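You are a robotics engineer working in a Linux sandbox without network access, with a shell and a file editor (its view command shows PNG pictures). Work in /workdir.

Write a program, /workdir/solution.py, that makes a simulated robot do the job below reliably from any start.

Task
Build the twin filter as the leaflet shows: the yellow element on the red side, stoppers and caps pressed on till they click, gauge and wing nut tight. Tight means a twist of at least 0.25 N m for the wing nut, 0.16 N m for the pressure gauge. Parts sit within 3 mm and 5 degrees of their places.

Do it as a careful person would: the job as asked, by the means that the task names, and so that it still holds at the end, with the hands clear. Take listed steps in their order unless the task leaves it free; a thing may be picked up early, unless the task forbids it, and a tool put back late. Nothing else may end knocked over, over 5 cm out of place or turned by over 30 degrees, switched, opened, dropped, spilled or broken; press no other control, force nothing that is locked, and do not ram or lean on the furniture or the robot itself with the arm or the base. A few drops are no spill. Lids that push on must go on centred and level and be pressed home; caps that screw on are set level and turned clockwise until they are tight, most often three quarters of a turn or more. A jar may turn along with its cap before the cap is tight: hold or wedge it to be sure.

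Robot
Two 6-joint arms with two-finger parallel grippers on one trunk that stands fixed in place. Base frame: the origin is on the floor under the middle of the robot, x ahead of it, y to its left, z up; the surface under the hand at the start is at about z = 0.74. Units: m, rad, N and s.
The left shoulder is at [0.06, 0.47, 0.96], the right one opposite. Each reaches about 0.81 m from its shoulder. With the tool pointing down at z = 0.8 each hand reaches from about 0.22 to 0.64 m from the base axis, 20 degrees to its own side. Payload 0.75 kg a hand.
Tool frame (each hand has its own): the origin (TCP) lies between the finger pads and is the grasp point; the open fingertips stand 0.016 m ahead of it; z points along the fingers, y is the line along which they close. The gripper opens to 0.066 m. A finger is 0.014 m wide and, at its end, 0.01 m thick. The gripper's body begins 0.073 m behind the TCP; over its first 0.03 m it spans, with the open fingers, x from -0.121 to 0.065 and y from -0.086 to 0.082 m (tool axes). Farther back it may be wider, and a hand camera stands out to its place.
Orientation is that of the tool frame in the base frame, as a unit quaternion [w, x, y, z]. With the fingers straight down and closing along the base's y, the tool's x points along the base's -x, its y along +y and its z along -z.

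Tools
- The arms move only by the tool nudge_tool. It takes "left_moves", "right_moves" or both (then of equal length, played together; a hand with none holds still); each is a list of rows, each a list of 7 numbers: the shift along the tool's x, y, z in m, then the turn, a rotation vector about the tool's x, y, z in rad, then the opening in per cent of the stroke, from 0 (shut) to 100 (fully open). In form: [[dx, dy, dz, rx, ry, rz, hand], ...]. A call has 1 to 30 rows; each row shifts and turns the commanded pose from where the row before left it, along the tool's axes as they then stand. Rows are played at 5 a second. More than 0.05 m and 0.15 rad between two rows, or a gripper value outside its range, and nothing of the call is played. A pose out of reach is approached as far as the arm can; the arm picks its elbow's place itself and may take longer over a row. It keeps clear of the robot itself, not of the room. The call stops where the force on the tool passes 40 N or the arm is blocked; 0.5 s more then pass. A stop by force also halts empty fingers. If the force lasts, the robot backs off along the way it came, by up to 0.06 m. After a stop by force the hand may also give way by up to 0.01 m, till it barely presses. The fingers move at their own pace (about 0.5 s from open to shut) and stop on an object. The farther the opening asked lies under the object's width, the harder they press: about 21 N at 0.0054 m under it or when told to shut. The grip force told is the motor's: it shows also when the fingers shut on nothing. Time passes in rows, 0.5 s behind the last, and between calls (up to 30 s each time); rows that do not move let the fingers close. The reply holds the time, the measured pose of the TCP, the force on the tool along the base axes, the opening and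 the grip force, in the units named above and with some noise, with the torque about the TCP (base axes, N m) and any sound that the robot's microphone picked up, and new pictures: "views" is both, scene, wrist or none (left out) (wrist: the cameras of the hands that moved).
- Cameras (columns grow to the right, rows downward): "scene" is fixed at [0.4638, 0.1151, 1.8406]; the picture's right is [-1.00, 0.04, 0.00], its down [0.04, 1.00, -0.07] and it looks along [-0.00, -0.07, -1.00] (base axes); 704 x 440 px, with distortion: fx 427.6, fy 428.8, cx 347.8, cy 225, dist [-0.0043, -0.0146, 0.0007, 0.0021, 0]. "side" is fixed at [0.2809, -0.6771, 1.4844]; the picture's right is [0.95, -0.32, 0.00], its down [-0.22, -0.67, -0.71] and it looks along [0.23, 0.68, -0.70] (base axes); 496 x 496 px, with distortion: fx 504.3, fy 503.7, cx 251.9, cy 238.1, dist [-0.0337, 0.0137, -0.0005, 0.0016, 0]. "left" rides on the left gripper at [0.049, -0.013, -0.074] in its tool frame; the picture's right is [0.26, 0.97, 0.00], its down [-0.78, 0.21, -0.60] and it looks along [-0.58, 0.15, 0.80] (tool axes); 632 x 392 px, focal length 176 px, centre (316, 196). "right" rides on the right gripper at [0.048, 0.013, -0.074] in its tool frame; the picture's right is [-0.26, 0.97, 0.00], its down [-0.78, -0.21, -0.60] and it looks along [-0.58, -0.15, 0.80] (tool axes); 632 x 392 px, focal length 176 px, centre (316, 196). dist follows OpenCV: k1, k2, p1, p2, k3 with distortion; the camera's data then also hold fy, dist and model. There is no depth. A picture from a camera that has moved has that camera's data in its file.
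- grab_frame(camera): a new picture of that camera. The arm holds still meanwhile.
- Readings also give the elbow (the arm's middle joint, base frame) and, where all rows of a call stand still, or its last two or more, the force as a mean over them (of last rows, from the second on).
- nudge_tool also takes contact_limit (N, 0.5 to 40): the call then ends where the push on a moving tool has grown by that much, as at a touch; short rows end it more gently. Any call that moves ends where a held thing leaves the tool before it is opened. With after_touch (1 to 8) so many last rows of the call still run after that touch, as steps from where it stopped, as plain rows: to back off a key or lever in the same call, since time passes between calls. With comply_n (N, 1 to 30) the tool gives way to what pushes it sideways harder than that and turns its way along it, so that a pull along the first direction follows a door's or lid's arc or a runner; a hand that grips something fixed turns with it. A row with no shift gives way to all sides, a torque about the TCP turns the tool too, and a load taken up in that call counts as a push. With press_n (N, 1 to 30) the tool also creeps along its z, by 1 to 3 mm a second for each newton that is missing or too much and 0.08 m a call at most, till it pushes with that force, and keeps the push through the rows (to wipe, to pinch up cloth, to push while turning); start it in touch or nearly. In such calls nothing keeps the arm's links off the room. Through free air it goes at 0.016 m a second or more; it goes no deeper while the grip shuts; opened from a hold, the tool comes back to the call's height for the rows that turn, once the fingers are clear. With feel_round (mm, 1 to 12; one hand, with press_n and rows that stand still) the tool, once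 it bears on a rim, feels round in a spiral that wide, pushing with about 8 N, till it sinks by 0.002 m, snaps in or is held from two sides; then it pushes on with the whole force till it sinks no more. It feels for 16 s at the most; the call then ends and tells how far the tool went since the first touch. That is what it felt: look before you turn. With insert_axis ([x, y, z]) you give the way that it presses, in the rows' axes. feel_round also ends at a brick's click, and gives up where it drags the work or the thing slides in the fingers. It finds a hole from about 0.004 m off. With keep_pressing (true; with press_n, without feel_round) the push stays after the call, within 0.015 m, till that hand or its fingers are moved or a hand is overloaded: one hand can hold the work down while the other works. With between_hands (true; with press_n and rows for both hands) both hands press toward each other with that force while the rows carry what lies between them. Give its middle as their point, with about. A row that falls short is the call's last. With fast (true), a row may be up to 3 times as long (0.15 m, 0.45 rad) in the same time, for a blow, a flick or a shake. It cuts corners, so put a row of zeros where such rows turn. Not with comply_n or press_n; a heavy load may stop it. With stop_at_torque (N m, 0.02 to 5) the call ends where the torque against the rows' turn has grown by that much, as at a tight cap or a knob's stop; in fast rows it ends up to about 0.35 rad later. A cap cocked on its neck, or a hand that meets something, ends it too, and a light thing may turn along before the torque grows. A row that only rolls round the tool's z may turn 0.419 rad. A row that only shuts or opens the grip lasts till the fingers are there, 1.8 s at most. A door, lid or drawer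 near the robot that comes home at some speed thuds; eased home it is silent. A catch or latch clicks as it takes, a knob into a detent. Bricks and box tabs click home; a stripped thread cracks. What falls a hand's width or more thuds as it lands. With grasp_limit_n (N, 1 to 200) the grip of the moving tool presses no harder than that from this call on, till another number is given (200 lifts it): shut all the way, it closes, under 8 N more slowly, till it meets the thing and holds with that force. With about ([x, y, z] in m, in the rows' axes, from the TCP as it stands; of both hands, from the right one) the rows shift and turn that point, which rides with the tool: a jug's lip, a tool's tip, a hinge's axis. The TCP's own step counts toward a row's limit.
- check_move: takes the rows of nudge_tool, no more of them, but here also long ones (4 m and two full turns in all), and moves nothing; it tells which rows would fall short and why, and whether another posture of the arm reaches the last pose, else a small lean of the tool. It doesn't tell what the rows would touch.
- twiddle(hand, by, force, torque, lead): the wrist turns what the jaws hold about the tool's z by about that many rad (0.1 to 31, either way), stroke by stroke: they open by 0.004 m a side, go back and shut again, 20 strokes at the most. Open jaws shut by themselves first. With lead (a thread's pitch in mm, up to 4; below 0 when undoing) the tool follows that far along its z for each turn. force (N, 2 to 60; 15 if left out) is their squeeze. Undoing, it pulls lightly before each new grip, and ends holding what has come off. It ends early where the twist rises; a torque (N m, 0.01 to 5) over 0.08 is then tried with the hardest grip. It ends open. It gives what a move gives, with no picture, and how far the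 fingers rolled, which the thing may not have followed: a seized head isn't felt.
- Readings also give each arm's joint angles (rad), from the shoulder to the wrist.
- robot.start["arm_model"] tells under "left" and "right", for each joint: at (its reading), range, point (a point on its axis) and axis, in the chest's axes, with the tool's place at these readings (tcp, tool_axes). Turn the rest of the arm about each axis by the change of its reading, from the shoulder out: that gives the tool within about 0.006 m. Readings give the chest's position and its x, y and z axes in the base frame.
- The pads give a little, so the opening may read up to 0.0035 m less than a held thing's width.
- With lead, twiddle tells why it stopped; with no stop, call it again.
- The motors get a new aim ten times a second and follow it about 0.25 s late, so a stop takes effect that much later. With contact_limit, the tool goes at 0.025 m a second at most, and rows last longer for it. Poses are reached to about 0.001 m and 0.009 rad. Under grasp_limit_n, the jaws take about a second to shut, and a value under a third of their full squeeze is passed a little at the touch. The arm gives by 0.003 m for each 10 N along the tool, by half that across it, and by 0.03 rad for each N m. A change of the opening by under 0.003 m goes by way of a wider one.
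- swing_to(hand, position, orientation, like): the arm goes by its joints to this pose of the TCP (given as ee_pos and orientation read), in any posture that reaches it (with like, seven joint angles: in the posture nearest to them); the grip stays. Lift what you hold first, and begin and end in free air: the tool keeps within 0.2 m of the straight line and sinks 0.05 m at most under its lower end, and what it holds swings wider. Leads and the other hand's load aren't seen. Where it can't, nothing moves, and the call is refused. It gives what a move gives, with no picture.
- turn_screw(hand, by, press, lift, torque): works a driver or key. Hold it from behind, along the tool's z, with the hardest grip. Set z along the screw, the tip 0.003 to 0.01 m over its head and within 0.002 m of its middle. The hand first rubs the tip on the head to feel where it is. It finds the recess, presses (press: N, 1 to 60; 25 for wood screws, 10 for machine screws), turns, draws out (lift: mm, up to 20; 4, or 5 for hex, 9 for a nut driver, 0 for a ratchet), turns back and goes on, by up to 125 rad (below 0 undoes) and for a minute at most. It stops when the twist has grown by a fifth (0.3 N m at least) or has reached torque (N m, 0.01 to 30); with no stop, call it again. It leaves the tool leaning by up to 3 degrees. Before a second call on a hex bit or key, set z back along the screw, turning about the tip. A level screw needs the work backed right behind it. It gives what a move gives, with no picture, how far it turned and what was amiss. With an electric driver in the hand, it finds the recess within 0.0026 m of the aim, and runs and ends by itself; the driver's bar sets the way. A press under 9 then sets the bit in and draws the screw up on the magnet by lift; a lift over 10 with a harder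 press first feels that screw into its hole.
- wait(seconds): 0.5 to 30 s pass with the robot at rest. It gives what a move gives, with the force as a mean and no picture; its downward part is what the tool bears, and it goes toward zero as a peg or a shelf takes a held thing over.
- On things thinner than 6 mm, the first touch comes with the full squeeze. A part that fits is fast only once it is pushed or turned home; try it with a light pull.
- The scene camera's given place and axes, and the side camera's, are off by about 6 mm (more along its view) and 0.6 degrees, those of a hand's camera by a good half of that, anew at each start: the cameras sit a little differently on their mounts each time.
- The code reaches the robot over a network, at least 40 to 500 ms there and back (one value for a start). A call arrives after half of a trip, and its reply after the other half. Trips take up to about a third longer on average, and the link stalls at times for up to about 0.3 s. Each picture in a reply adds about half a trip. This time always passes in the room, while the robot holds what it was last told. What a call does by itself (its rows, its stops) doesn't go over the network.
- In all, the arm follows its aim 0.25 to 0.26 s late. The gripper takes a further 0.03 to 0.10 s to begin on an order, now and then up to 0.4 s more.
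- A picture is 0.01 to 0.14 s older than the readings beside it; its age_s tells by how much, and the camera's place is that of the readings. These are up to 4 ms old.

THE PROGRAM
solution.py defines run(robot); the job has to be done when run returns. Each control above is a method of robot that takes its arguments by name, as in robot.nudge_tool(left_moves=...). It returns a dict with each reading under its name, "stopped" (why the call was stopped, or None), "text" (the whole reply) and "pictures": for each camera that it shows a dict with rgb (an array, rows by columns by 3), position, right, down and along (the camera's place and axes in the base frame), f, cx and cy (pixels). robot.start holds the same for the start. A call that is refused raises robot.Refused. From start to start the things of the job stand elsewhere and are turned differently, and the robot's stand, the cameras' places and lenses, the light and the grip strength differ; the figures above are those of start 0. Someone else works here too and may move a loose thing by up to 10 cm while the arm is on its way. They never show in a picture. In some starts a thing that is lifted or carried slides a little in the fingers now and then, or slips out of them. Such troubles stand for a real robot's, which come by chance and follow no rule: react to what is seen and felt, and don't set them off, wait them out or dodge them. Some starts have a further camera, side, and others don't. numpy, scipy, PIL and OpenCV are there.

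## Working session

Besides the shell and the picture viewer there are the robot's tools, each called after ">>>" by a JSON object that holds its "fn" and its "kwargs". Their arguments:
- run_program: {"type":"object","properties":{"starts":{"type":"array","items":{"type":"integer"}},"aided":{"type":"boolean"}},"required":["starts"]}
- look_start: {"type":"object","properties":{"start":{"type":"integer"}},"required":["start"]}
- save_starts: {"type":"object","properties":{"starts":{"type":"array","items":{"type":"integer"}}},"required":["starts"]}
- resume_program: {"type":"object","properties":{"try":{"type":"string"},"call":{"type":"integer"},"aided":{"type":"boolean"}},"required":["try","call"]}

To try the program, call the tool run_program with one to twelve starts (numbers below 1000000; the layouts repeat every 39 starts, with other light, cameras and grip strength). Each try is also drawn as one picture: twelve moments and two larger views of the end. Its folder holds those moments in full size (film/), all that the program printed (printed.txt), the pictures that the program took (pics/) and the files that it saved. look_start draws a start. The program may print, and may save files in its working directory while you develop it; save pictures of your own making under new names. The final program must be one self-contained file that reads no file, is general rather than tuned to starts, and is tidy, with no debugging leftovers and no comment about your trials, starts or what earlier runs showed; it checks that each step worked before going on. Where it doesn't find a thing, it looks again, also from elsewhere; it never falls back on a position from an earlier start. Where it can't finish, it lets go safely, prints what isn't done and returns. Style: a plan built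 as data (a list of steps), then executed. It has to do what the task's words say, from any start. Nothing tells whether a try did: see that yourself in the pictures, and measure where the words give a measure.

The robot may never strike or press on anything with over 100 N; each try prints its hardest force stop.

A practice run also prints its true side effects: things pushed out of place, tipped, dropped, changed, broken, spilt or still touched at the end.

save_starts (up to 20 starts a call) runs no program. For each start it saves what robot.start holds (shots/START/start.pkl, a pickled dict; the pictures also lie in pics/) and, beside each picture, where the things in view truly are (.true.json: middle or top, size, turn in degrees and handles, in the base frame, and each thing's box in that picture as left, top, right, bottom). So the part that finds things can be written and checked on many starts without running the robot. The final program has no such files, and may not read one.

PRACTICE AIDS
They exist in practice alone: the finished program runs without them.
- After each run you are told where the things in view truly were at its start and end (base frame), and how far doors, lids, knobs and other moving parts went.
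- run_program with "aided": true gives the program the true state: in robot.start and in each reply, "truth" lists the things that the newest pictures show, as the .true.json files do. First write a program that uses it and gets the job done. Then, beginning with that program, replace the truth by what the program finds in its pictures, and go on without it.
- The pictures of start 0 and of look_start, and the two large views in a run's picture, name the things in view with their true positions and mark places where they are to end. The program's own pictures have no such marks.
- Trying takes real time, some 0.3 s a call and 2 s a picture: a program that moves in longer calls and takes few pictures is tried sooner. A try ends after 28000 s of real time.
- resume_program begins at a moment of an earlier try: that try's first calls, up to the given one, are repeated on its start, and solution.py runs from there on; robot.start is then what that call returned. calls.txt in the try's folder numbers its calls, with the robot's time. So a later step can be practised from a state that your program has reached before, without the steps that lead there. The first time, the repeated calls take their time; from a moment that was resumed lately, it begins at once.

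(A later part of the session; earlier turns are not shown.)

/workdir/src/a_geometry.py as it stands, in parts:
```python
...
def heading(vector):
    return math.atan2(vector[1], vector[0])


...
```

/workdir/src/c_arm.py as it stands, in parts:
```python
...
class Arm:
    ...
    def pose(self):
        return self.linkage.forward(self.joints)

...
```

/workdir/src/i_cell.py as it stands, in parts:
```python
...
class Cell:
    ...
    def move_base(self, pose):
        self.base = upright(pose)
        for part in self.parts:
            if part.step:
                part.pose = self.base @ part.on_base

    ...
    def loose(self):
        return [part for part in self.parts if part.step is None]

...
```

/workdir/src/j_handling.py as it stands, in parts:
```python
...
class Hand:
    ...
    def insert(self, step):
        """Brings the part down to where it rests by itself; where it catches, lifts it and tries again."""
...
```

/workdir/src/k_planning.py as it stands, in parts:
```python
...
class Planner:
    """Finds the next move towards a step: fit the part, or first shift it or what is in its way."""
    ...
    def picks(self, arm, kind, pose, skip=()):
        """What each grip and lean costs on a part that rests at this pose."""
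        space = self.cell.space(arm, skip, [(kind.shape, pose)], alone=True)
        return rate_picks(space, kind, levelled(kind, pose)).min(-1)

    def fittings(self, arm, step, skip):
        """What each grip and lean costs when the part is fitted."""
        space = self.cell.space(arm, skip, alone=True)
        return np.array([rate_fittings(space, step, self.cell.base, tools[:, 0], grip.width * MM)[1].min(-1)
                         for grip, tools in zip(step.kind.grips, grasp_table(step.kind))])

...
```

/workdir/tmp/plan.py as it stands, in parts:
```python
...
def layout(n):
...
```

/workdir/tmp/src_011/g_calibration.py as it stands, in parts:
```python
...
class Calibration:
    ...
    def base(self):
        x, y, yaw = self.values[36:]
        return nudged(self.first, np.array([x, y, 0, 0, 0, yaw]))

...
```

```bash
cd /workdir && cat src/j_handling.py
```

```text
from i_cell import *  #dev


# ---------------------------------------------------------------- handling one part

SNUG, SLIPPED = spread((1.2, 0.6, 1.2), (0.7, 0.8, 0.7)), spread((4, 0.6, 4), (1.2, 10, 1.2))
IDLE_TWIST = 0.28


def push(tool, held, force):
    """The wrench at the TCP that presses a held part down."""
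    return np.r_[-UP * force, np.cross(tool[:3, :3] @ held[:3, 3], -UP * force)]


class Hand:
    """Picks parts up with one arm, puts them down and fits them, watching with the hand's camera."""

    def __init__(self, cell, arm):
        self.cell, self.arm = cell, arm
        self.say = cell.robot.say  #dev

    def reach(self, pose):
        self.cell.go(self.arm, self.arm.solve(pose))

    # ---- picking up

    def choose_grasp(self, part, wanted, stay):
        """The cheapest grasp, given what each grip and lean will cost later; with stay, one near the hand."""
        part.pose = levelled(part.kind, part.pose)
        tools = part.pose @ approach_table(part.kind)
        costs = rate_picks(self.cell.space(self.arm), part.kind, part.pose) + wanted[..., None]
        costs += 2 * stay * np.linalg.norm(tools[..., :3, :3] - self.arm.pose[:3, :3], axis=(-1, -2))
        if not np.isfinite(costs.min()):
            raise Trouble(f"the {part.kind.name} offers no grasp")
        best = np.unravel_index(costs.argmin(), costs.shape)
        self.say('  grasp', best[0], 'lean %.0f az %d cost %.1f' % (LEANS[best[1]] / DEG, best[2], costs[best]))  #dev
        return part.kind.grips[best[0]], tools[best], inverse(grasp_table(part.kind)[best])

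    def sight(self, part):
        """Fits a loose part in a new picture and checks those near it; gives how far that moved it."""
        cell, shape, before = self.cell, part.kind.shape, part.middle
        picture = cell.look(self.arm)
        views, close = cell.views([picture], shape, part.pose), part.cov + spread((1.2, 1.2, 0.3), (0.2, 0.2, 0.1))
        wide = close + spread((4, 4, 2), (5, 5, 0.1 if part.kind.round and math.sin(tilt(part.pose)) < 0.3 else 5))
        fit, jumped = track(views, shape, part.pose, close, wide)
        self.say('  sight %.2f %d sur %.0f' % (fit.score, fit.count, fit.surprise), jumped, tw(offset(part.pose, fit.pose)))  #dev
        if fit.score < 0.35 or fit.surprise > 35:
            cell.parts.remove(part)
            raise Lost(f"the {part.kind.name} is not where it was")
        part.pose, part.cov = fit.pose, fit.cov + spread(0.4, 0.15)
        if shape in (CAP_SHAPE, STOPPER_SHAPE):
            other = locate(views, shape, upended(shape, fit.pose), spread(1, 2), 2, 500)
            self.say('  upended %.2f %d merits %.1f %.1f' % (other.score, other.count, fit.merit(), other.merit()))  #dev
            if other.merit() > 1.15 * fit.merit() + 0.3:
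                part.pose = other.pose
                raise Trouble(f"the {part.kind.name} lies the other way up")
        cell.check(picture, [near for near in cell.loose() if near is not part and norm(near.middle - before) < 0.2])
        return norm(part.middle - before)

    def approach(self, part, wanted):
        """Brings the open hand just over the part, till two looks agree on where that is."""
        arm = self.arm
        for look in range(5):
            grip, tool, held = self.choose_grasp(part, wanted, stay=look > 0)
            arm.jaws = gape(grip)
            over = part.top - apply(tool, PAD)[2] + 6 * MM
            stands = [shifted(tool, UP * (over + rise * MM)) for rise in ((7,) if look else (40, 28, 16))]
            joints = arm.solve(np.array(stands))
            usable = (arm.room(joints) > 0) & (self.cell.space(arm).clearance(joints, arm.jaws) > 3 * MM)
            self.reach(stands[usable.argmax() if usable.any() else -1])
            if self.sight(part) < 3 * MM and look:
                grip, tool, held = self.choose_grasp(part, wanted, stay=True)
                arm.jaws = gape(grip)
                self.reach(shifted(tool, UP * (over + 3 * MM)))
                arm.settle(shifted(tool, UP * (over + 3 * MM)), 1.5 * MM, PAD, 3)
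                return grip, tool, held, over
        raise Lost(f"the {part.kind.name} does not keep still")

    def sink_to(self, tool):
        """Goes down to a pose close by, making up for the joints' friction."""
        for sink in (-2, 0, 1.5, 3):
            self.arm.glide(shifted(tool, -UP * sink * MM), free=False)
            short = self.arm.pose[2, 3] - tool[2, 3]
            if sink >= 0 and short < 0.8 * MM:
                break
        self.say('  at grasp', sink, tw(offset(tool, self.arm.pose)))  #dev
        if short > 4 * MM:
            raise Lost(f"the {self.arm.side} fingers met something")

    def take_hold(self, part, grip, tool, held):
        """Goes to the grasp from close by and shuts the jaws on the part."""
        arm = self.arm
        self.sink_to(tool)
        miss = inverse(arm.pose) @ tool
        arm.grip(0, grasp_limit_n=200)
        arm.stay(2)
        self.say('  gripped %.1f force %.1f' % (arm.opening * 1e3, arm.reply[arm.side + '_grasp_force']))  #dev
        if not -5 < arm.opening / MM - grip.width < 2:
            arm.grip(gape(grip))
            raise Lost(f"the jaws did not close on the {part.kind.name}")
        in_plane = offset(frame(PAD), miss @ frame(PAD)) * (1, 0, 1, 0, 1, 0)
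        arm.part, arm.held = part, nudged(frame(PAD), in_plane) @ frame(-PAD) @ held
        arm.grasp = arm.held

    def pick(self, part, wanted):
        grip, tool, held, over = self.approach(part, wanted)
        self.take_hold(part, grip, tool, held)
        self.arm.lift(over + 15 * MM)
        self.see_held(self.cell.look(self.arm))

    def see_held(self, picture):
        """Fits the held part in the picture, as it may have slid in the fingers."""
        arm, about_pad = self.arm, lever(self.arm.grasp[:3, 3] - PAD)
        close, wide = (turned_cov(arm.pose, about_pad @ cov @ about_pad.T) for cov in (SNUG, SLIPPED))
        fit, slid = track([picture], arm.part.kind.shape, arm.pose @ arm.grasp, close, wide)
        self.say('  held %.2f %d' % (fit.score, fit.count), slid and 'SLID', tw(offset(arm.grasp, inverse(arm.pose) @ fit.pose)), 'op %.1f' % (arm.opening * 1e3))  #dev
        if fit.score < 0.33 or not self.holds():
            raise Lost(f"the {arm.part.kind.name} does not sit in the fingers as it should")
        arm.held = inverse(arm.pose) @ fit.pose
        if slid:
            arm.grasp = arm.held

    def holds(self):
        return self.arm.part is not None and self.arm.opening > 3 * MM

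    def topple(self, part):
        """Pushes a yoke that stands on its edge over, to the side where there is more room."""
        cell, arm = self.cell, self.arm
        grip, tool, _, _ = self.approach(part, np.zeros((len(part.kind.grips), len(LEANS))))
        cell.parts.remove(part)
        ends = [shifted(tool, way * 0.042 * tool[:3, 1]) for way in (-1, 1)]
        lying = [apply(shifted(part.pose, way * 0.02 * tool[:3, 1]), YOKE.shape.points + UP * 3 * MM) for way in (-1, 1)]
        rooms = (cell.space(arm).clearance(arm.solve(np.array(ends)), STROKE).clip(None, 5 * MM)
                 + [gap_to(cell.bodies(), points).clip(None, 5 * MM).mean() / 2 for points in lying])
        self.sink_to(tool)
        arm.glide(ends[rooms.argmax()], pitch=5 * MM, free=False)
        arm.lift(0.05)

    # ---- setting down

    def goal(self, seat, height):
        """The tool pose that holds the part at that height over the seat."""
        now = self.arm.pose @ self.arm.held
        axes = rot(turn_between(now[:3, 2], seat[:3, 2])) @ now[:3, :3]
        if self.arm.part.kind is YOKE:
            axes = max((seat[:3, :3], seat[:3, :3] @ rot_z(math.pi)), key=lambda way: way[:, 0] @ now[:3, 0])
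        return frame(seat[:3, 3] + UP * height, axes) @ inverse(self.arm.held)

    def height(self, seat):
        return (self.arm.pose @ self.arm.held)[2, 3] - seat[2, 3]

    def lower(self, seat, start, end):
        """Lowers the part in small steps till it is held up; gives the height it got to."""
        for aim in np.r_[np.arange(start, end + MM, -3 * MM), end]:
            self.arm.glide(self.goal(seat, aim), free=False)
            self.log(seat, 'to %.0f' % (aim * 1e3))  #dev
            if self.height(seat) > aim + 5.5 * MM:
                break
        return self.height(seat)

    def let_go(self):
        """Eases off and opens the jaws; the part stays where it was held."""
        arm = self.arm
        arm.follow([arm.joints], free=False)
        arm.part.pose, arm.part.cov = arm.pose @ arm.held, spread(2, 1)
        arm.part = None
        arm.grip(arm.opening + 11 * MM)

    def withdraw(self, part):
        self.arm.lift(part.top - apply(self.arm.pose, PAD)[2] + 0.02)

    def placings(self, place):
        """The tool poses that would set the held part down at this place, and their costs."""
        arm = self.arm
        return rate_placings(self.cell.space(arm), arm.part.kind, place, inverse(arm.held), arm.opening, 0.01)

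    def put_down(self, place, watch=True):
        """Sets the held part on the table at this place."""
        part, (tools, costs) = self.arm.part, self.placings(place)
        if not np.isfinite(costs.min()):
            raise Trouble(f"the {part.kind.name} cannot be set down there as it is held")
        self.reach(shifted(tools[costs.argmin()], UP * 0.02))
        if watch:
            self.see_held(self.cell.look(self.arm))
        self.arm.glide(self.goal(place, 10 * MM))
        self.lower(place, 5 * MM, -4 * MM)
        self.let_go()
        part.pose, part.cov = shifted(place, (part.pose - place)[:3, 3] * (1, 1, 0)), spread((3, 3, 0.5), (0.5, 0.5, 2))
        self.withdraw(part)

    # ---- fitting on the base

    def see_seat(self, step):
        """Looks at the held part and at what it goes on; gives the seat's pose."""
        cell, picture = self.cell, self.cell.look(self.arm)
        self.see_held(picture)
        base = cell.see_base(self.arm, picture)
        seat = base @ step.seat
        for below in cell.parts:
            if below.kind is step.onto and below.step and below.step.place[0] == step.place[0]:
                pose, shape = base @ below.on_base, below.kind.shape
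                fit = locate(cell.views([picture], shape, pose), shape, pose, spread((1, 1, 0.7), (0.8, 0.8, 0.1)), tries=400)
                self.say('  onto %.2f %d' % (fit.score, fit.count), tw(offset(seat, fit.pose @ inverse(pose) @ seat)))  #dev
                if fit.score > 0.35:
                    seat = fit.pose @ inverse(pose) @ seat
        return seat

    def bring(self, step):
        """Carries the held part to just over its seat; gives how far the tool can turn there."""
        arm, space = self.arm, self.cell.space(self.arm)
        for slack in (2 * MM, 5 * MM):
            tools, costs, runs = rate_fittings(space, step, self.cell.base, inverse(arm.held), arm.opening, slack)
            if np.isfinite(costs.min()):
                self.reach(shifted(tools[costs.argmin()], UP * (step.mouths[0] + 12) * MM))
                return runs[costs.argmin()]
        raise Trouble(f"the {step.kind.name} cannot be fitted as it is held")

    def line_up(self, step, height, aside):
        """Centres the part at that height over its seat, shifted aside; gives that shifted seat."""
        for look in range(7):
            seat = shifted(self.see_seat(step), aside)
            miss = offset(self.arm.pose @ self.arm.held, self.goal(seat, height) @ self.arm.held)
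            self.log(seat, 'hover')  #dev
            sideways = norm(miss[:2]) + 0.5 * step.kind.shape.reach * abs(miss[5])
            if (look and sideways < (0.5 + 0.1 * look) * MM and abs(miss[2]) < 3 * MM) or look == 6:
                return seat
            self.arm.glide(self.goal(seat, height + 2 * MM * (sideways > 2 * MM)))

    def insert(self, step):
        """Brings the part down to where it rests by itself; where it catches, lifts it and tries again."""
        for index, mouth in enumerate(step.mouths):
            last = index == len(step.mouths) - 1
            floor = step.rest if last else max(step.mouths[index + 1] + 6, mouth - 20)
            for attempt in range(7):
                aside = rot_z(2.4 * attempt)[:, 0] * 0.45 * MM * math.sqrt(max(0, attempt - 1))
                seat = self.line_up(step, (mouth + 4) * MM, aside)
                height = self.lower(seat, mouth * MM, (floor - 4 * last) * MM) / MM
                if height < min(floor + 4, (floor + mouth) / 2):
                    break
                self.say('  STUCK')  #dev
                self.arm.glide(self.goal(seat, (mouth + 5) * MM), free=False)
            else:
                raise Trouble(f"the {step.kind.name} does not go on")
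        return seat

    def clicked(self):
        """Whether the last sound of a catch was that of its taking hold."""
        sounds = [sound for sound in self.arm.heard if any(word in sound for word in ("snap", "click", "pop"))]
        return bool(sounds) and "pop" not in sounds[-1]

    def press(self, seat):
        """Presses harder and harder till the part clicks."""
        arm, tool = self.arm, self.goal(seat, self.height(seat))
        for force in range(6, 25, 3):
            arm.follow([arm.solve(tool)], wrench=push(tool, arm.held, force))
            self.log(seat, 'F %d' % force)  #dev
            if self.clicked():
                return
        raise Trouble(f"the {arm.part.kind.name} does not click")

    def leave_on(self, step, seat, height=0.0):
        """Lets go of the part as one that is on the base."""
        part = self.arm.part
        yaw = heading((inverse(seat) @ self.arm.pose @ self.arm.held)[:3, 0])
        part.step, part.on_base = step, step.seat @ frame(UP * height, rot_z(yaw))
        self.let_go()
        self.cell.move_base(self.cell.base)

    def inspect(self, part):
        """Looks whether a part that was let go sits in its place; if not, it counts as loose again."""
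        cell, shape, picture = self.cell, part.kind.shape, self.cell.look(self.arm)
        pose, yaw = cell.see_base(self.arm, picture) @ part.on_base, 0.1 if part.kind.round else 3
        fit, off = track(cell.views([picture], shape, pose), shape, pose, spread(1, (1, 1, yaw)), spread((3, 3, 6), (9, 9, yaw)))
        miss = inverse(pose) @ fit.pose
        self.say('  inspect %.2f %d' % (fit.score, fit.count), off, tw(offset(pose, fit.pose)))  #dev
        if fit.score < 0.3 or norm(apply(miss, shape.middle) - shape.middle) > 4.5 * MM or tilt(miss) > 7 * DEG:
            part.step, part.done, part.pose, part.cov = None, False, fit.pose, fit.cov + spread(1, 1)
            raise Lost(f"the {part.kind.name} does not sit in its place")

    # ---- screwing

    def stroke(self, step, seat, run):
        """Turns the held part clockwise by up to run; gives the angle turned and whether it stopped hard."""
        arm, tool = self.arm, self.goal(seat, self.height(seat))
        angle, hard = 0.0, 0
        while hard < 2 and angle < run + 5 * DEG * (hard - 0.5):
            angles = angle + np.array([0.5, 1]) * (3 if hard else 10) * DEG
            path = arm.solve(seat @ frames(np.zeros(3), turns(2, -angles)) @ inverse(seat) @ tool)
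            if arm.room(path).min() < -0.03 or np.abs(path - arm.joints).max() > 0.7:
                break
            arm.follow(path, wrench=push(tool, arm.held, 4))
            angle, hard = angles[-1], hard + 1 if arm.twist > step.twist + IDLE_TWIST else 0
            self.log(seat, 'turn %d tq %.2f' % (round(angle / DEG), arm.twist))  #dev
        return angle, hard == 2

    def regrasps(self, part):
        """The grasps on a screwed part that allow a stroke: (cost, grip, tool in the part's frame, run)."""
        arm, space, found = self.arm, self.cell.space(self.arm, [part], alone=True), []
        for grip, table in zip(part.kind.grips, grasp_table(part.kind)):
            tools = frames(np.zeros(3), turns(2, AZIMUTHS)) @ table[:, :1]
            costs = grip.cost + rate_stands(space, part.pose @ tools, gape(grip), (2 * MM,))
            runs = stroke_runs(arm, part.pose @ tools, costs)
            costs = np.where(runs > 0, costs - 1.9 * runs + 0.7 * np.abs(tools[..., 2, 2] - arm.pose[2, 2]), np.inf)
            costs[:, (np.abs(np.sin(AZIMUTHS)) > 0.1) & (not part.kind.round)] = np.inf
            best = np.unravel_index(costs.argmin(), costs.shape)
            found.append((costs[best], grip, tools[best], runs[best]))
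        return found

    def regrasp(self, part, grip, tool):
        """Takes hold of a screwed part anew; gives its seat."""
        cell, arm, shape = self.cell, self.arm, part.kind.shape
        arm.jaws = gape(grip) if part.kind.round else STROKE
        arm.stay(2)
        self.reach(shifted(part.pose @ tool, UP * 2 * MM))
        picture = cell.look(arm)
        base = cell.see_base(arm, picture)
        pose, doubt = base @ part.on_base, spread((0.5, 0.5, 1.5), (0.3, 0.3, 0.1 if part.kind.round else 8))
        fit = locate(cell.views([picture], shape, pose), shape, pose, doubt, tries=600)
        self.say('  part %.2f' % fit.score, tw(offset(pose, fit.pose)), 'h %.1f' % ((inverse(base @ part.step.seat) @ fit.pose)[2, 3] * 1e3))  #dev
        if fit.score < 0.3:
            cell.parts.remove(part)
            raise Lost(f"the {part.kind.name} has left its thread")
        pose = nudged(pose, offset(pose, fit.pose) * (0, 0, 1, 0, 0, 1))
        self.take_hold(part, grip, pose @ tool, inverse(tool))
        return base @ part.step.seat
```

```bash
cd /workdir && cat src/k_planning.py src/l_job.py tmp/plan.py dev/rig.py dev/rig2.py dev/data.py
```

```text
from j_handling import *  #dev


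# ---------------------------------------------------------------- choosing the next move

DETOUR, DEAD_END = 5.0, 40.0


@dataclass
class Move:
    """Take a part with one arm, by the grasps wanted; then fit it or, given a place, set it down there."""
    cost: float
    arm: Arm = None
    part: Part = None
    wanted: np.ndarray = None
    place: np.ndarray = None


def cheapest(moves):
    return min([Move(np.inf), *moves], key=lambda move: move.cost)


class Planner:
    """Finds the next move towards a step: fit the part, or first shift it or what is in its way."""

    def __init__(self, cell):
        self.cell = cell

    def picks(self, arm, kind, pose, skip=()):
        """What each grip and lean costs on a part that rests at this pose."""
        space = self.cell.space(arm, skip, [(kind.shape, pose)], alone=True)
        return rate_picks(space, kind, levelled(kind, pose)).min(-1)

    def fittings(self, arm, step, skip):
        """What each grip and lean costs when the part is fitted."""
        space = self.cell.space(arm, skip, alone=True)
        return np.array([rate_fittings(space, step, self.cell.base, tools[:, 0], grip.width * MM)[1].min(-1)
                         for grip, tools in zip(step.kind.grips, grasp_table(step.kind))])

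    def free_places(self, part, slant, shunned=None):
        """Poses at which the part could rest on the open table, each with a cost for lack of room."""
        cell, shape = self.cell, part.kind.shape
        bodies, inland = cell.bodies([part]), cv2.erode(cell.table.astype(np.uint8), np.ones((19, 19))) > 0
        spots = SPOTS[inland & (np.abs(SPOTS[..., :2] - (0.42, 0)) < (0.2, 0.56)).all(2)]
        spots = cell.rng.permutation(spots[gap_to(bodies, spots + UP * 4 * MM) > 0.035])
        for spot in spots[:400]:
            place = shifted(resting(part.kind, slant * DEG, cell.rng.uniform(0, 2 * math.pi)), spot)
            points = apply(place, shape.points[::7])
            gap, voxels = gap_to(bodies, points).min(), np.round((points - SPOTS[0, 0]) / VOXEL).astype(int)
            if gap > 0.022 and inland[voxels[:, 0], voxels[:, 1]].all() and (shunned is None or norm(spot - shunned) > 0.17):
                yield place, 4 * math.exp(-gap / 0.04)

    def relay(self, step, part, tries, shunned=None):
        """Setting the part down, as upright as can be, at a place from where it is easier to fit."""
        arms, kind = self.cell.arms, part.kind
        picks = [self.picks(arm, kind, part.pose, [part]) for arm in arms]
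        if not np.isfinite(picks).any():
            return Move(np.inf)
        fittings, best = [self.fittings(arm, step, [part]) for arm in arms], Move(np.inf)
        for slant in [rest for rest in kind.rests if rest == 0 or rest * DEG < tilt(levelled(kind, part.pose)) - 0.5]:
            for index, (place, crowding) in enumerate(self.free_places(part, slant, shunned)):
                if index == tries or (index >= 14 and best.cost < DEAD_END):
                    break
                there = [self.picks(arm, kind, place, [part]) for arm in arms]
                later = crowding + min(np.add(there, fittings).min(), DEAD_END)
                best = cheapest([best] + [Move((pick + wanted).min() + later, arm, part, wanted, place)
                                          for arm, pick, wanted in zip(arms, picks, there)])
            if np.isfinite(best.cost):
                break
        return best

    def make_room(self, point, own, is_clear):
        """Shifting one of the fewest parts near the point, own aside, without which is_clear holds."""
        near = [part for part in self.cell.loose() if part is not own and part.kind in KINDS]
        near.sort(key=lambda part: norm(part.middle - point))
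        for size in (1, 2, 3):
            for group in filter(is_clear, combinations(near[:9 - size], size)):
                for part in group:
                    step = next(step for step in reversed(PLAN) if step.kind is part.kind)
                    move = self.relay(step, part, 30, shunned=point * (1, 1, 0) + UP * TABLE)
                    if np.isfinite(move.cost):
                        return move
        return Move(np.inf)

    def next_move(self, step):
        arms = self.cell.arms
        parts = [part for part in self.cell.loose() if part.kind.name == step.kind.name]
        if not parts:
            raise Lost(f"no {step.kind.name} is in sight")
        if parts[0].kind is EDGEWISE_YOKE:
            best = cheapest(Move(self.picks(arm, EDGEWISE_YOKE, parts[0].pose, parts).min(), arm, parts[0]) for arm in arms)
            return best if np.isfinite(best.cost) else self.freeing(parts[0])
        moves = [Move(0.0, arm, part, self.fittings(arm, step, [part])) for part in parts for arm in arms]
        if not any(np.isfinite(move.wanted).any() for move in moves):
            return self.make_room((self.cell.base @ step.seat)[:3, 3], None,
                                  lambda skip: any(np.isfinite(self.fittings(arm, step, skip)).any() for arm in arms))
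        for move in moves:
            move.cost = (self.picks(move.arm, step.kind, move.part.pose, [move.part]) + move.wanted).min()
        best = cheapest(moves)
        if best.cost > min(move.wanted.min() for move in moves) + DETOUR + 3:
            detour = cheapest(self.relay(step, part, 20 if np.isfinite(best.cost) else 80) for part in parts)
            best = detour if detour.cost + DETOUR < best.cost else best
        for part in parts:
            if not np.isfinite(best.cost):
                best = self.freeing(part)
        return best

    def freeing(self, part):
        """Shifting what keeps both hands from a part."""
        return self.make_room(part.middle, part, lambda skip: any(
            np.isfinite(self.picks(arm, part.kind, part.pose, (part, *skip))).any() for arm in self.cell.arms))
from k_planning import *  #dev


# ---------------------------------------------------------------- the job

MOST_MOVES, MOST_TURNS = 12, 9


class Job:
    """Works through the plan; after any trouble it clears the hands, looks again and plans anew."""

    def __init__(self, robot):
        self.cell = Cell(robot)
        self.hands = {arm: Hand(self.cell, arm) for arm in self.cell.arms}
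        self.planner = Planner(self.cell)

    def part_of(self, step):
        return next((part for part in self.cell.parts if part.step is step), None)

    def left_to_do(self):
        return [step for step in PLAN if not (self.part_of(step) and self.part_of(step).done)]

    def screw(self, part, hand=None):
        """Turns a part that sits on its thread, stroke by stroke with either hand, till it is tight."""
        cell, turned, stops, height = self.cell, 0.0, 0, math.inf
        while not (stops and (height < 2 * MM or stops == 2)):
            if turned > MOST_TURNS * 2 * math.pi:
                part.step = None if height > 2 * MM else part.step
                raise Lost(f"the {part.kind.name} does not get tight")
            options = [(cost + 3 * (each is not hand), each, *grasp)
                       for each in self.hands.values() for cost, *grasp in each.regrasps(part)]
            cost, chosen, grip, tool, run = min(options, key=lambda option: option[0])
            cell.robot.say('  next', chosen.arm.side, grip.width, 'run %.0f lean %.0f turned %.0f' % (run / DEG, 180 - tilt(tool) / DEG, turned / DEG))  #dev
            if not np.isfinite(cost):
                raise Trouble(f"no hand can turn the {part.kind.name}")
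            if hand and hand is not chosen:
                hand.withdraw(part)
                cell.park(hand.arm)
            hand = chosen
            seat = hand.regrasp(part, grip, tool)
            height = hand.height(seat)
            angle, hard = hand.stroke(part.step, seat, run)
            hand.leave_on(part.step, seat, height)
            turned, stops = turned + max(angle, 30 * DEG), stops + 1 if hard else 0
        part.done = True
        hand.withdraw(part)

    def fit(self, hand, step):
        """Puts the held part on the base in the way that the step asks for."""
        part, run = hand.arm.part, hand.bring(step)
        hand.arm.heard.clear()
        seat = hand.insert(step)
        if step.way == "screw":
            part.step, part.on_base = step, shifted(step.seat, UP * step.rest * MM)
            hand.stroke(step, seat, run)
            hand.leave_on(step, seat, step.rest * MM)
            return self.screw(part, hand)
        if step.way == "press":
            hand.press(seat)
        part.done = True
        hand.leave_on(step, seat)
        hand.withdraw(part)
        if step.way == "lay":
            hand.inspect(part)

    def work_on(self, step):
        """Makes one move towards the step."""
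        if self.part_of(step):
            return self.screw(self.part_of(step))
        move = self.planner.next_move(step)
        self.cell.robot.move(step, move)  #dev
        if not np.isfinite(move.cost):
            raise Lost(f"no hand can get at the {step.kind.name}")
        hand = self.hands[move.arm]
        if move.part.kind is EDGEWISE_YOKE:
            hand.topple(move.part)
            raise Lost("the yoke had to be pushed over")
        hand.pick(move.part, move.wanted)
        if move.place is None:
            self.fit(hand, step)
        else:
            hand.put_down(move.place)

    def empty(self, hand):
        """Frees the hand of its part: on its seat, on the open table, or as one that has been lost."""
        arm, part = hand.arm, hand.arm.part
        arm.stay(2)
        if part.step:
            hand.let_go()
        elif not hand.holds():
            hand.let_go()
            step = self.left_to_do()[0]
            seat = self.cell.base @ shifted(step.seat, UP * step.rest * MM)
            if norm((part.pose - seat)[:2, 3]) < 0.015:
                part.pose = frame(seat[:3, 3], rot_z(heading(part.pose[:3, 0])))
            else:
                self.cell.parts.remove(part)
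        else:
            arm.lift(0.04)
            for slant in part.kind.rests:
                places = [entry for entry, _ in zip(self.planner.free_places(part, slant), range(40))]
                costs = [hand.placings(place)[1].min() + crowding for place, crowding in places]
                if np.isfinite(costs).any():
                    return hand.put_down(places[np.argmin(costs)][0], watch=False)
            raise Trouble(f"there is no place for the {part.kind.name}")

    def stand_back(self):
        """Empties both hands and parks the arms, with some tries."""
        for hand in self.hands.values():
            for attempt in range(4):
                try:
                    if hand.arm.part:
                        self.empty(hand)
                    if attempt or self.cell.space(hand.arm).clearance(hand.arm.joints[None], hand.arm.opening) < 0.01:
                        hand.arm.lift(0.04)
                    self.cell.park(hand.arm)
                    break
                except Trouble as trouble:
                    print(f"Standing back: {trouble}.")
                    self.cell.robot.say('TROUBLE back', trouble)  #dev

    def run(self):
        cell, moves, lost = self.cell, dict.fromkeys(PLAN, 0), True
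        cell.survey()
        cell.robot.surveyed()  #dev
        while self.left_to_do() and moves[self.left_to_do()[0]] < MOST_MOVES:
            try:
                if not lost:
                    cell.check(cell.look_down(), cell.parts)
                else:
                    cell.take_stock()
                lost, step = False, self.left_to_do()[0]
                moves[step] += 1
                self.work_on(step)
                cell.robot.done(step)  #dev
            except Trouble as trouble:
                print(f"Trying again: {trouble}.")
                cell.robot.say('TROUBLE', trouble)  #dev
                moves[self.left_to_do()[0]] += lost
                lost = lost or isinstance(trouble, Lost)
            self.stand_back()


def run(robot):
    job = Job(robot)
    job.cell.robot.job(job)  #dev
    try:
        job.run()
    except Trouble as trouble:
        print(f"Giving up: {trouble}.")
        job.stand_back()
    for step in job.left_to_do():
        print(f"Not done: {step.name}.")
    if not job.left_to_do():
        print("The twin filter is built.")
import sys,json; sys.path[:0]=['/workdir/dev','/workdir/src']
from data import *
from l_job import *
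def layout(n):
    s=pickle.load(open(f'shots/{n}/start.pkl','rb'));T=json.load(open(f'shots/{n}/pics/000_scene.true.json'))['things']
    for c in('left','right','side'):
        try: U=json.load(open(f'shots/{n}/pics/000_{c}.true.json'))['things']
        except FileNotFoundError: continue
        T+=[u for u in U if not any(t['name']==u['name'] and t['centre']==u['centre'] for t in T)]
    cell=Cell(R0(s));cell.base=truth_pose(T[0])
    f=f'tmp/fix{n}.pkl'
    if not os.path.exists(f):
        pic=Picture(s['pictures']['scene']);seen=locate([pic],BASE,cell.base,spread(12,1),tries=3000).pose
        pickle.dump([upright(cell.base@inverse(seen)@scan(pic,sh,a,(-120*DEG,-60*DEG),4).pose) for sh,a in((LEAFLET,(.54,.88,-.3,.3)),(BOARDS[0],(.24,.56,.08,.48)),(BOARDS[1],(.24,.56,-.48,-.08)))],open(f,'wb'))
    cell.fixtures=list(zip((LEAFLET,*BOARDS),pickle.load(open(f,'rb'))))
    for a in cell.arms: a.read=cell.parked(a)
    for t in T[1:]:
        k=K[t['name']];P=frame(np.array(t['centre'])-UP*k.height*MM/2,rot_z(t['yaw']*DEG));P[2,3]=max(P[2,3],TABLE)
        if t['tilt']>40: P=shifted(resting(k,t['tilt']*DEG,t['yaw']*DEG),(*t['centre'][:2],TABLE+(.009 if t['foot_top_z'][0]>.745 else 0)))
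        cell.parts.append(as_part(k,[],Fit(P,spread(1,1),1,1)))
    cell.table=SPOTS[...,0]>min(t['centre'][0] for t in T)-.01
    return cell
if __name__=='__main__':
  for n in map(int,sys.argv[1:]):
    cell=layout(n);pl=Planner(cell);out=[];t0=time.process_time()
    for i,st in enumerate(PLAN):
        if not any(p.kind.name==st.kind.name for p in cell.loose()): out.append('-');continue
        for k in range(6):
            m=pl.next_move(st)
            if not np.isfinite(m.cost): out.append(f'FAIL({st.kind.name})');break
            if m.part.kind is EDGEWISE_YOKE: out.append('topple%.0f'%m.cost);m.part.kind=YOKE;continue
            if m.place is None:
                m.part.step,m.part.on_base=st,st.seat;cell.move_base(cell.base);out.append(m.arm.side[0]+'%.0f'%m.cost);break
            out.append('[%s%s %s %.0f]'%('' if m.part.kind is st.kind else 'BLOCK ',m.part.kind.name.split()[-1],m.arm.side[0],m.cost));m.part.pose=m.place
    print(n,'%.0fs'%(time.process_time()-t0),*out,flush=True)
"""development rig: logging proxy + minimal cell"""
import sys; sys.path[:0]=['/workdir/dev','/workdir/src']
import os
os.environ.setdefault('OPENBLAS_NUM_THREADS','1')
from g_calibration import *
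import pickle,time
np.set_printoptions(precision=2,suppress=True,linewidth=200)
def tw(x): return np.r_[x[:3]*1e3,x[3:]/DEG]
class Proxy:
    def __init__(s,robot):
        s._r=robot;s.start=robot.start;s.Refused=robot.Refused;s.n=0;s.f=open('log.pkl','wb');s.t=open('log.txt','w');s.ctx=lambda:{};s.truth=robot.start.get('truth');s.now=0
        s._dump('start',{},robot.start)
    def _dump(s,name,k,r):
        r=dict(r)
        if 'pictures' in r: r['pictures']={c:{**{a:b for a,b in p.items() if a!='rgb'},'png':cv2.imencode('.png',np.ascontiguousarray(p['rgb'][:,:,::-1]))[1]} for c,p in r['pictures'].items()}
        pickle.dump(dict(n=s.n,call=name,args=k,reply=r,ctx=s.ctx()),s.f);s.f.flush()
    def say(s,*a):
        print(f'[{s.n} {s.now:.0f}s]',*a,file=s.t,flush=True)
    def __getattr__(s,name):
        fn=getattr(s._r,name)
        def call(**k):
            r=fn(**k);s.n+=1;s.now=r.get('t',s.now)
            if r.get('truth'): s.truth=r['truth']
            s._dump(name,k,r)
            ex=[l for l in r['text'].split('\n') if not l.startswith(('left_','right_','chest','t:','stops so far','truth')) and 'joints allow' not in l and name!='grab_frame']
            if ex: s.say('TEXT',[e[:200] for e in ex])
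            return r
        return call
def readlog(run):
    out=[]
    with open(f'/workdir/runs/{run}/log.pkl','rb') as f:
        while True:
            try: out.append(pickle.load(f))
            except (EOFError,pickle.UnpicklingError): return out
def unpack(p): return {**p,'rgb':cv2.imdecode(p['png'],1)[:,:,::-1].copy()}
def truth_pose(t): return frame([t['centre'][0],t['centre'][1],t['foot_top_z'][0]],rot_z(t['yaw']*DEG))
PARK=np.array([0.6,-0.6,1.9,0,1.75,0])
class Cell0:
    def __init__(s,robot):
        s.robot=Proxy(robot);s.say=s.robot.say;s.arms={h:Arm(s.robot,h) for h in SIDES};s.bodies=[];s.tag=''
        s.robot.ctx=lambda:dict(tag=s.tag,**{h:dict(read=a.read,off=a.offsets,mount=a.mount,root=a.linkage.root,cmd=a.command,sense=a.sense,op=a.opening) for h,a in s.arms.items()})
    def other(s,arm): return [a for a in s.arms.values() if a is not arm][0]
    def space(s,arm,skip=()): return Space(arm,s.other(arm),[b for b in s.bodies if not any(b is k for k in skip)])
    def go(s,arm,q,load=None): arm.follow(s.space(arm).route(q,max(arm.opening,arm.jaws),load))
    def park(s,arm): s.go(arm,PARK*(1 if arm.side=='left' else -1,1,1,1,1,1))
    def look(s,arm):
        pic=Picture(s.robot.grab_frame(camera=arm.side)['pictures'][arm.side]);pic.pose=arm.pose@arm.mount
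        return pic,[(finger_shape(round(arm.opening*500)),arm.pose)]
    def startup(s,n=7):
        for a in s.arms.values():
            q=PARK*(1 if a.side=='left' else -1,1,1,1,1,1);a.follow(s.space(a).between(a.joints,q,.04))
        s.tag='fixed';pic=Picture(s.robot.grab_frame(camera='scene')['pictures']['scene'])
        if 'side' in s.robot.start['pictures']: s.robot.grab_frame(camera='side')
        f=scan(pic,BASE,(.24,.66,-.36,.36));base=frame([*f.pose[:2,3],TABLE],rot_z(heading(f.pose[:3,0])));del pic
        s.say('base',f.score,tw(offset(base,f.pose)))
        cal=s.cal=Calibration(s.arms.values(),base);rng=np.random.default_rng(0)
        roof=(Shape(slabs=[(box(150,900,-900,900),700,935),(box(660,900,-900,900),700,1150)],pitch=300),np.eye(4));s.bodies=[roof]
        s.tag='cal'
        for arm in s.arms.values():
            N=1500;sh=arm.linkage.shoulder
            P=np.c_[base[:2,3]+rng.uniform(-.3,.3,(N,2)),rng.uniform(.97,1.06,N)]
            R=pointing(rng.uniform(-np.pi,np.pi,N),rng.uniform(0,55*DEG,N))@turns(2,rng.uniform(-np.pi,np.pi,N))
            Q=arm.solve(frames(P,R));Q=Q[(arm.room(Q)>.1)&(np.abs(Q[:,3])<1.3)];Q=Q[s.space(arm).clearance(Q,STROKE)>.02]
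            ok=[]
            key=apply(base,np.array([(x,y,25) for x in(-100,0,100) for y in(-50,50)])*MM)
            for q in Q:
                T=arm.linkage.forward(q);C=T@arm.mount;L=apply(inverse(C),key)
                ok.append((L[:,2]>.05).all() and (np.abs(L[:,:2]/L[:,2:])<(1.5,.95)).all() and finger_shape(33).hides(apply(inverse(T),key),arm.mount[:3,3]).sum()<=1)
            Q=Q[ok];s.say(arm.side,len(Q),'views')
            for i in range(n):
                g=np.array([cal.gain(arm,q)+(rng.uniform(0,3) if i>5 else 0)-0.6*np.abs(q-arm.joints).max() for q in Q]);j=g.argmax();q=Q[j];Q=np.delete(Q,j,0)
                s.go(arm,q);miss=(arm.joints-q)*1e3;pic,ot=s.look(arm);cov=cal.doubt(arm)*1.5+spread(2,.4)
                f=locate(pic,BASE,cal.base,cov,ot,tries=4000 if i<3 else 800);f=refine([pic],BASE,f.pose,f.pose,spread(20,5),ot,(0.9,0.6))
                e=tw(offset(cal.base,f.pose))
                if f.score>.42: cal.add(arm,f)
                s.say(arm.side,'gain %.1f'%g[j],'score %.2f %d'%(f.score,f.count),'err',e,'miss',miss.round())
            s.park(arm)
            s.say(arm.side,'off',arm.offsets/DEG,'mount',tw(cal.values[18*cal.arms.index(arm)+6:][:6]),'root',tw(cal.values[18*cal.arms.index(arm)+12:][:6]))
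        s.base=cal.base
        if s.robot.start.get('truth'): s.say('base vs truth',tw(offset(truth_pose(s.robot.start['truth'][0]),s.base)))
        s.robot.ctx0=None
def recal(run,nviews=99):
    """offline calibration from a log; the world is tied to the true base pose"""
    L=readlog(run)
    class R: start=L[0]['reply']
    arms={h:Arm(R,h) for h in SIDES};B=truth_pose(R.start['truth'][0]);cal=Calibration(arms.values(),B)
    cal.firmness[36:,36:]=np.diag([.3*MM,.3*MM,.3*DEG])**2;cal.firmness[36:,36:]=np.linalg.inv(cal.firmness[36:,36:]);cal.cov=np.linalg.inv(cal.firmness);cnt={h:0 for h in SIDES}
    for e in L:
        if e['call']=='grab_frame' and e['ctx']['tag']=='cal':
            h=e['args']['camera'];a=arms[h];a.read=e['ctx'][h]['read'];pic,ot=view_of(e,a)
            f=locate(pic,BASE,cal.base,cal.doubt(a)*1.5+spread(2,.4),ot,tries=3000 if cnt[h]<3 else 500);f=refine([pic],BASE,f.pose,f.pose,spread(20,5),ot,(0.9,0.6))
            if f.score>.5 and cnt[h]<nviews: cal.add(a,f)
            else: print(h,tw(offset(cal.base,f.pose)))
            cnt[h]+=1
    return L,arms,cal
def view_of(e,a):
    c=e['ctx'][a.side];T=a.linkage.forward(c['read']+a.offsets);pic=Picture(unpack(e['reply']['pictures'][a.side]));pic.pose=T@a.mount
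    return pic,[(finger_shape(round(c['op']*500)),T)]
"""development rig for the real Cell"""
import sys; sys.path[:0]=['/workdir/dev','/workdir/src']
import os
os.environ.setdefault('OPENBLAS_NUM_THREADS','1')
import builtins,pickle,time,traceback
import numpy as np
builtins.tw=lambda x:np.r_[x[:3]*1e3,x[3:]*180/np.pi]
from rig import Proxy,readlog,unpack,truth_pose
from i_cell import *
K={k.name:k for k in KINDS}
def attach(cell):
    r=cell.robot;cell.tag=''
    r.ctx=lambda:dict(tag=cell.tag,base=cell.base,**{a.side:dict(read=a.read,off=a.offsets,mount=a.mount,root=a.linkage.root,cmd=a.command,sense=a.sense,op=a.opening,jaws=a.jaws,held=a.held,part=a.part and cell.parts.index(a.part),play=(a.play.terms.copy(),a.play.cov.copy())) for a in cell.arms},parts=[(p.kind.name,p.pose,p.cov,p.on_base) for p in cell.parts])
def save_state(cell,path):
    idx=lambda s:0 if s is LEAFLET else 1+BOARDS.index(s)
    c=cell.calibration
    pickle.dump(dict(fix=[(idx(s),T) for s,T in cell.fixtures],cal=(c.first,c.values,c.cov,[(cell.arms.index(v[0]),*v[1:]) for v in c.views])),open(path,'wb'))
def restore(cell,run,n):
    """state of the cell as it was when call n+1 of that run was about to be made"""
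    L=None
    with open(f'/workdir/runs/{run}/log.pkl','rb') as f:
        while True:
            e=pickle.load(f)
            if e['n']==n: break
    x=e['ctx'];S=pickle.load(open(f'/workdir/runs/{run}/state.pkl','rb'))
    cell.fixtures=[((LEAFLET,*BOARDS)[i],T) for i,T in S['fix']];cell.base=x['base']
    c=cell.calibration=Calibration(cell.arms,S['cal'][0]);c.values,c.cov=S['cal'][1:3];c.views=[(cell.arms[v[0]],*v[1:]) for v in S['cal'][3]]
    cell.parts=[Part(K[k],*r) for k,*r in x['parts']]
    for a in cell.arms:
        d=x[a.side];a.offsets,a.mount,a.linkage,a.command,a.sense,a.jaws,a.held=d['off'],d['mount'],Linkage(d['root']),d['cmd'],d['sense'],d['jaws'],d['held']
        a.part=None if d['part'] is None else cell.parts[d['part']];a.play.terms,a.play.cov=d['play']
def truth_parts(cell):
    T=cell.robot.truth;fix=cell.base@inverse(truth_pose(T[0]));fix=frame(cell.base[:3,3]-truth_pose(T[0])[:3,3])
    for t in T[1:]:
        k=K[t['name']];P=truth_pose(t);cov=spread((4,4,.8),(.4,.4,.1 if k.round else 3))
        if t['tilt']: P=frame(np.array(t['centre'])-UP*k.height*MM/2,P[:3,:3]);cov=spread(3,(t['tilt'],t['tilt'],.1 if k.round else 3))
        cell.parts.append(Part(k,fix@P,cov))
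def rel_truth(cell,kind,place):
    """true centre of the nearest part of that kind, on the base, less its final place (mm)"""
    T=cell.robot.truth;b=[t for t in T if t['name']=='filter base']
    if b: cell._tb=b[0]
    B=truth_pose(cell._tb);c=[(apply(inverse(B),t['centre'])*1e3-np.array(place)-(0,0,kind.height/2),t) for t in T if t['name']==kind.name]
    if not c: return 'not in view'
    d,t=min(c,key=lambda x:norm(x[0]));return f"true {d.round(1)} tilt {t['tilt']} yaw {t['yaw']} base {cell._tb['centre'][:2]} {cell._tb['yaw']}"
"""offline detection dataset from the logs"""
from rig2 import *
class R0:
    def __init__(s,start): s.start=start;s.say=lambda *a:None
def load_case(run,which=0):
    """cell (as after the survey), wrist pictures, raw scene picture, truth moved into the cell's frame"""
    E=[];start=None
    with open(f'/workdir/runs/{run}/log.pkl','rb') as f:
        while True:
            try: e=pickle.load(f)
            except (EOFError,pickle.UnpicklingError): break
            if start is None: start=e['reply']
            if e['ctx'].get('tag') in('overview','scene2'):
                if e['reply'].get('pictures'): E.append(e)
                if e['ctx']['tag']=='scene2': break
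    cell=Cell(R0(start));restore(cell,run,E[0]['n']);pics=[];T={}
    for e in E:
        for c,p in e['reply']['pictures'].items():
            pic=Picture(unpack(p));pic.screens=[];pic.name=c
            if c in SIDES:
                a=cell.arms[SIDES.index(c)];a.take(e['reply']);pic.pose=a.pose@a.mount;pic.screens=[(finger_shape(round(a.opening*500)),a.pose)]
            pics.append(pic)
    for a in cell.arms: a.read=cell.parked(a)-a.offsets
    truth=list(start['truth'])
    for e in E:
        for t in e['reply'].get('truth') or []:
            if not any(u['name']==t['name'] and norm(np.subtract(u['centre'],t['centre']))<.01 for u in truth): truth.append(t)
    fix=cell.base@inverse(truth_pose([t for t in truth if t['name']=='filter base'][0]))
    fix=frame(cell.base[:3,3]-truth_pose(truth[0])[:3,3])
    return cell,pics[:-1],pics[-1],[dict(t,centre=apply(fix,t['centre'])) for t in truth if t['name']!='filter base']
```

View /workdir/start0/pics/000_scene.png

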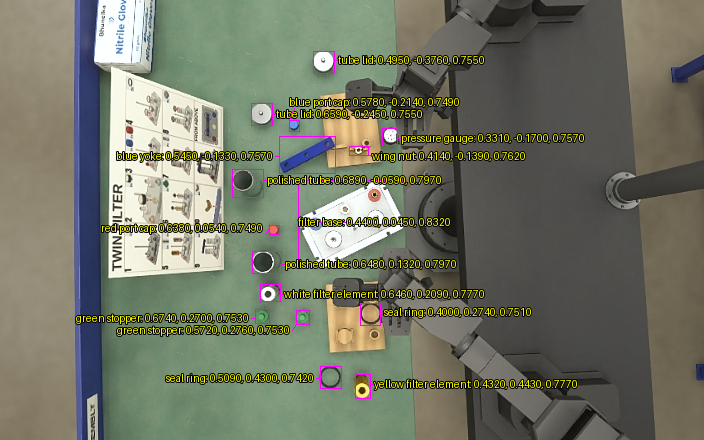

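```bash
cd /workdir && cat > tmp/dbg.py <<'E'
import sys; sys.path.insert(0,'tmp')
from plan import *
for n in map(int,sys.argv[1:]):
    cell=layout(n);pl=Planner(cell);print(n,'base',cell.base[:2,3].round(3),round(heading(cell.base[:3,0])/DEG))
    for st in PLAN[:3]:
        p=[p for p in cell.loose() if p.kind is st.kind]
        if p: p[0].step,p[0].on_base=st,st.seat
    cell.move_base(cell.base)
    rings=[p for p in cell.parts if p.kind is RING]
    for st in PLAN[3:5]:
        for a in cell.arms:
            f=pl.fittings(a,st,[])[0];print(' ',st.name[-10:],a.side,[(int(round(l/DEG)),round(c,1)) for l,c in zip(LEANS,f) if np.isfinite(c)])
    for r in rings:
        for a in cell.arms:
            f=pl.picks(a,RING,r.pose,[r])[0];print('  ring',r.pose[:3,3].round(2),a.side,[(int(round(l/DEG)),round(c,1)) for l,c in zip(LEANS,f) if np.isfinite(c)])
E
python tmp/dbg.py 3 8 9 | sed 's/np.float64//g'
```

```text
3 base [ 0.47 -0.05] -90
  e red side left [(-50, (2.4)), (-40, (1.7)), (-30, (1.0)), (-20, (0.9)), (-10, (1.5)), (10, (1.8)), (20, (0.8)), (30, (0.8)), (40, (1.3)), (50, (2.4)), (60, (3.0))]
  e red side right []
   blue side left []
   blue side right [(-50, (1.6)), (-40, (1.2)), (-30, (0.9)), (-20, (0.7)), (-10, (0.6)), (0, (0.7)), (10, (0.4)), (20, (0.6)), (30, (0.9)), (40, (1.2)), (50, (1.6)), (60, (2.3)), (70, (3.0))]
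  ring [0.45 0.33 0.74] left [(-40, (1.1)), (-30, (0.9)), (-20, (0.8)), (-10, (0.7)), (0, (0.8)), (10, (0.9)), (20, (1.0)), (30, (1.1)), (40, (1.3)), (50, (1.5))]
  ring [0.45 0.33 0.74] right []
  ring [0.64 0.12 0.74] left [(-30, (6.0)), (30, (5.8)), (40, (2.1)), (50, (2.3))]
  ring [0.64 0.12 0.74] right []
8 base [ 0.38 -0.03] -93
  e red side left [(-50, (2.4)), (-40, (2.1)), (-30, (0.8)), (-20, (0.7)), (-10, (0.7)), (0, (0.7)), (10, (0.4)), (20, (0.6)), (30, (0.8)), (40, (1.6)), (50, (2.5)), (60, (4.7))]
  e red side right [(-20, (2.3)), (0, (1.9)), (10, (4.0)), (20, (1.3))]
   blue side left []
   blue side right [(-50, (2.3)), (-40, (2.2)), (-30, (1.4)), (-20, (0.6)), (-10, (0.7)), (0, (0.5)), (10, (0.4)), (20, (0.7)), (30, (0.8)), (40, (1.0)), (50, (2.5)), (60, (5.0))]
  ring [0.5  0.23 0.74] left [(-40, (1.2)), (-30, (1.0)), (-20, (0.9)), (-10, (0.8)), (0, (0.8)), (10, (0.8)), (20, (1.0)), (30, (1.1)), (40, (1.3)), (50, (1.6))]
  ring [0.5  0.23 0.74] right []
  ring [0.23 0.1  0.74] left [(-30, (0.9)), (-20, (0.8)), (10, (0.9)), (20, (1.0)), (30, (1.1)), (40, (1.2))]
  ring [0.23 0.1  0.74] right []
9 base [ 0.38 -0.13] -90
  e red side left [(-50, (2.7)), (-40, (1.6)), (-30, (1.1)), (-20, (1.1)), (20, (1.1)), (30, (0.8)), (40, (1.2)), (50, (1.7)), (60, (4.1))]
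  e red side right [(-50, (1.6)), (-40, (1.1)), (-30, (0.8)), (-20, (0.6)), (-10, (0.5)), (0, (0.4)), (10, (0.5)), (20, (0.6)), (30, (0.9)), (40, (1.1)), (50, (1.4)), (60, (4.1))]
   blue side left []
   blue side right [(-50, (1.8)), (-40, (0.8)), (-30, (0.6)), (-20, (0.5)), (-10, (0.4)), (0, (0.5)), (10, (0.5)), (20, (0.6)), (30, (0.8)), (40, (0.9)), (50, (1.1)), (60, (1.4)), (70, (1.6))]
  ring [0.28 0.13 0.75] left [(-30, (0.9)), (-20, (0.8)), (-10, (0.7)), (0, (0.6)), (10, (0.7)), (20, (0.9)), (30, (1.1)), (40, (1.2))]
  ring [0.28 0.13 0.75] right []
  ring [0.24 0.22 0.74] left [(-40, (1.0)), (-30, (0.8)), (-20, (0.8)), (-10, (0.8)), (0, (1.0)), (10, (1.0)), (20, (1.0)), (30, (1.2)), (40, (1.3)), (50, (1.6))]
  ring [0.24 0.22 0.74] right []
```

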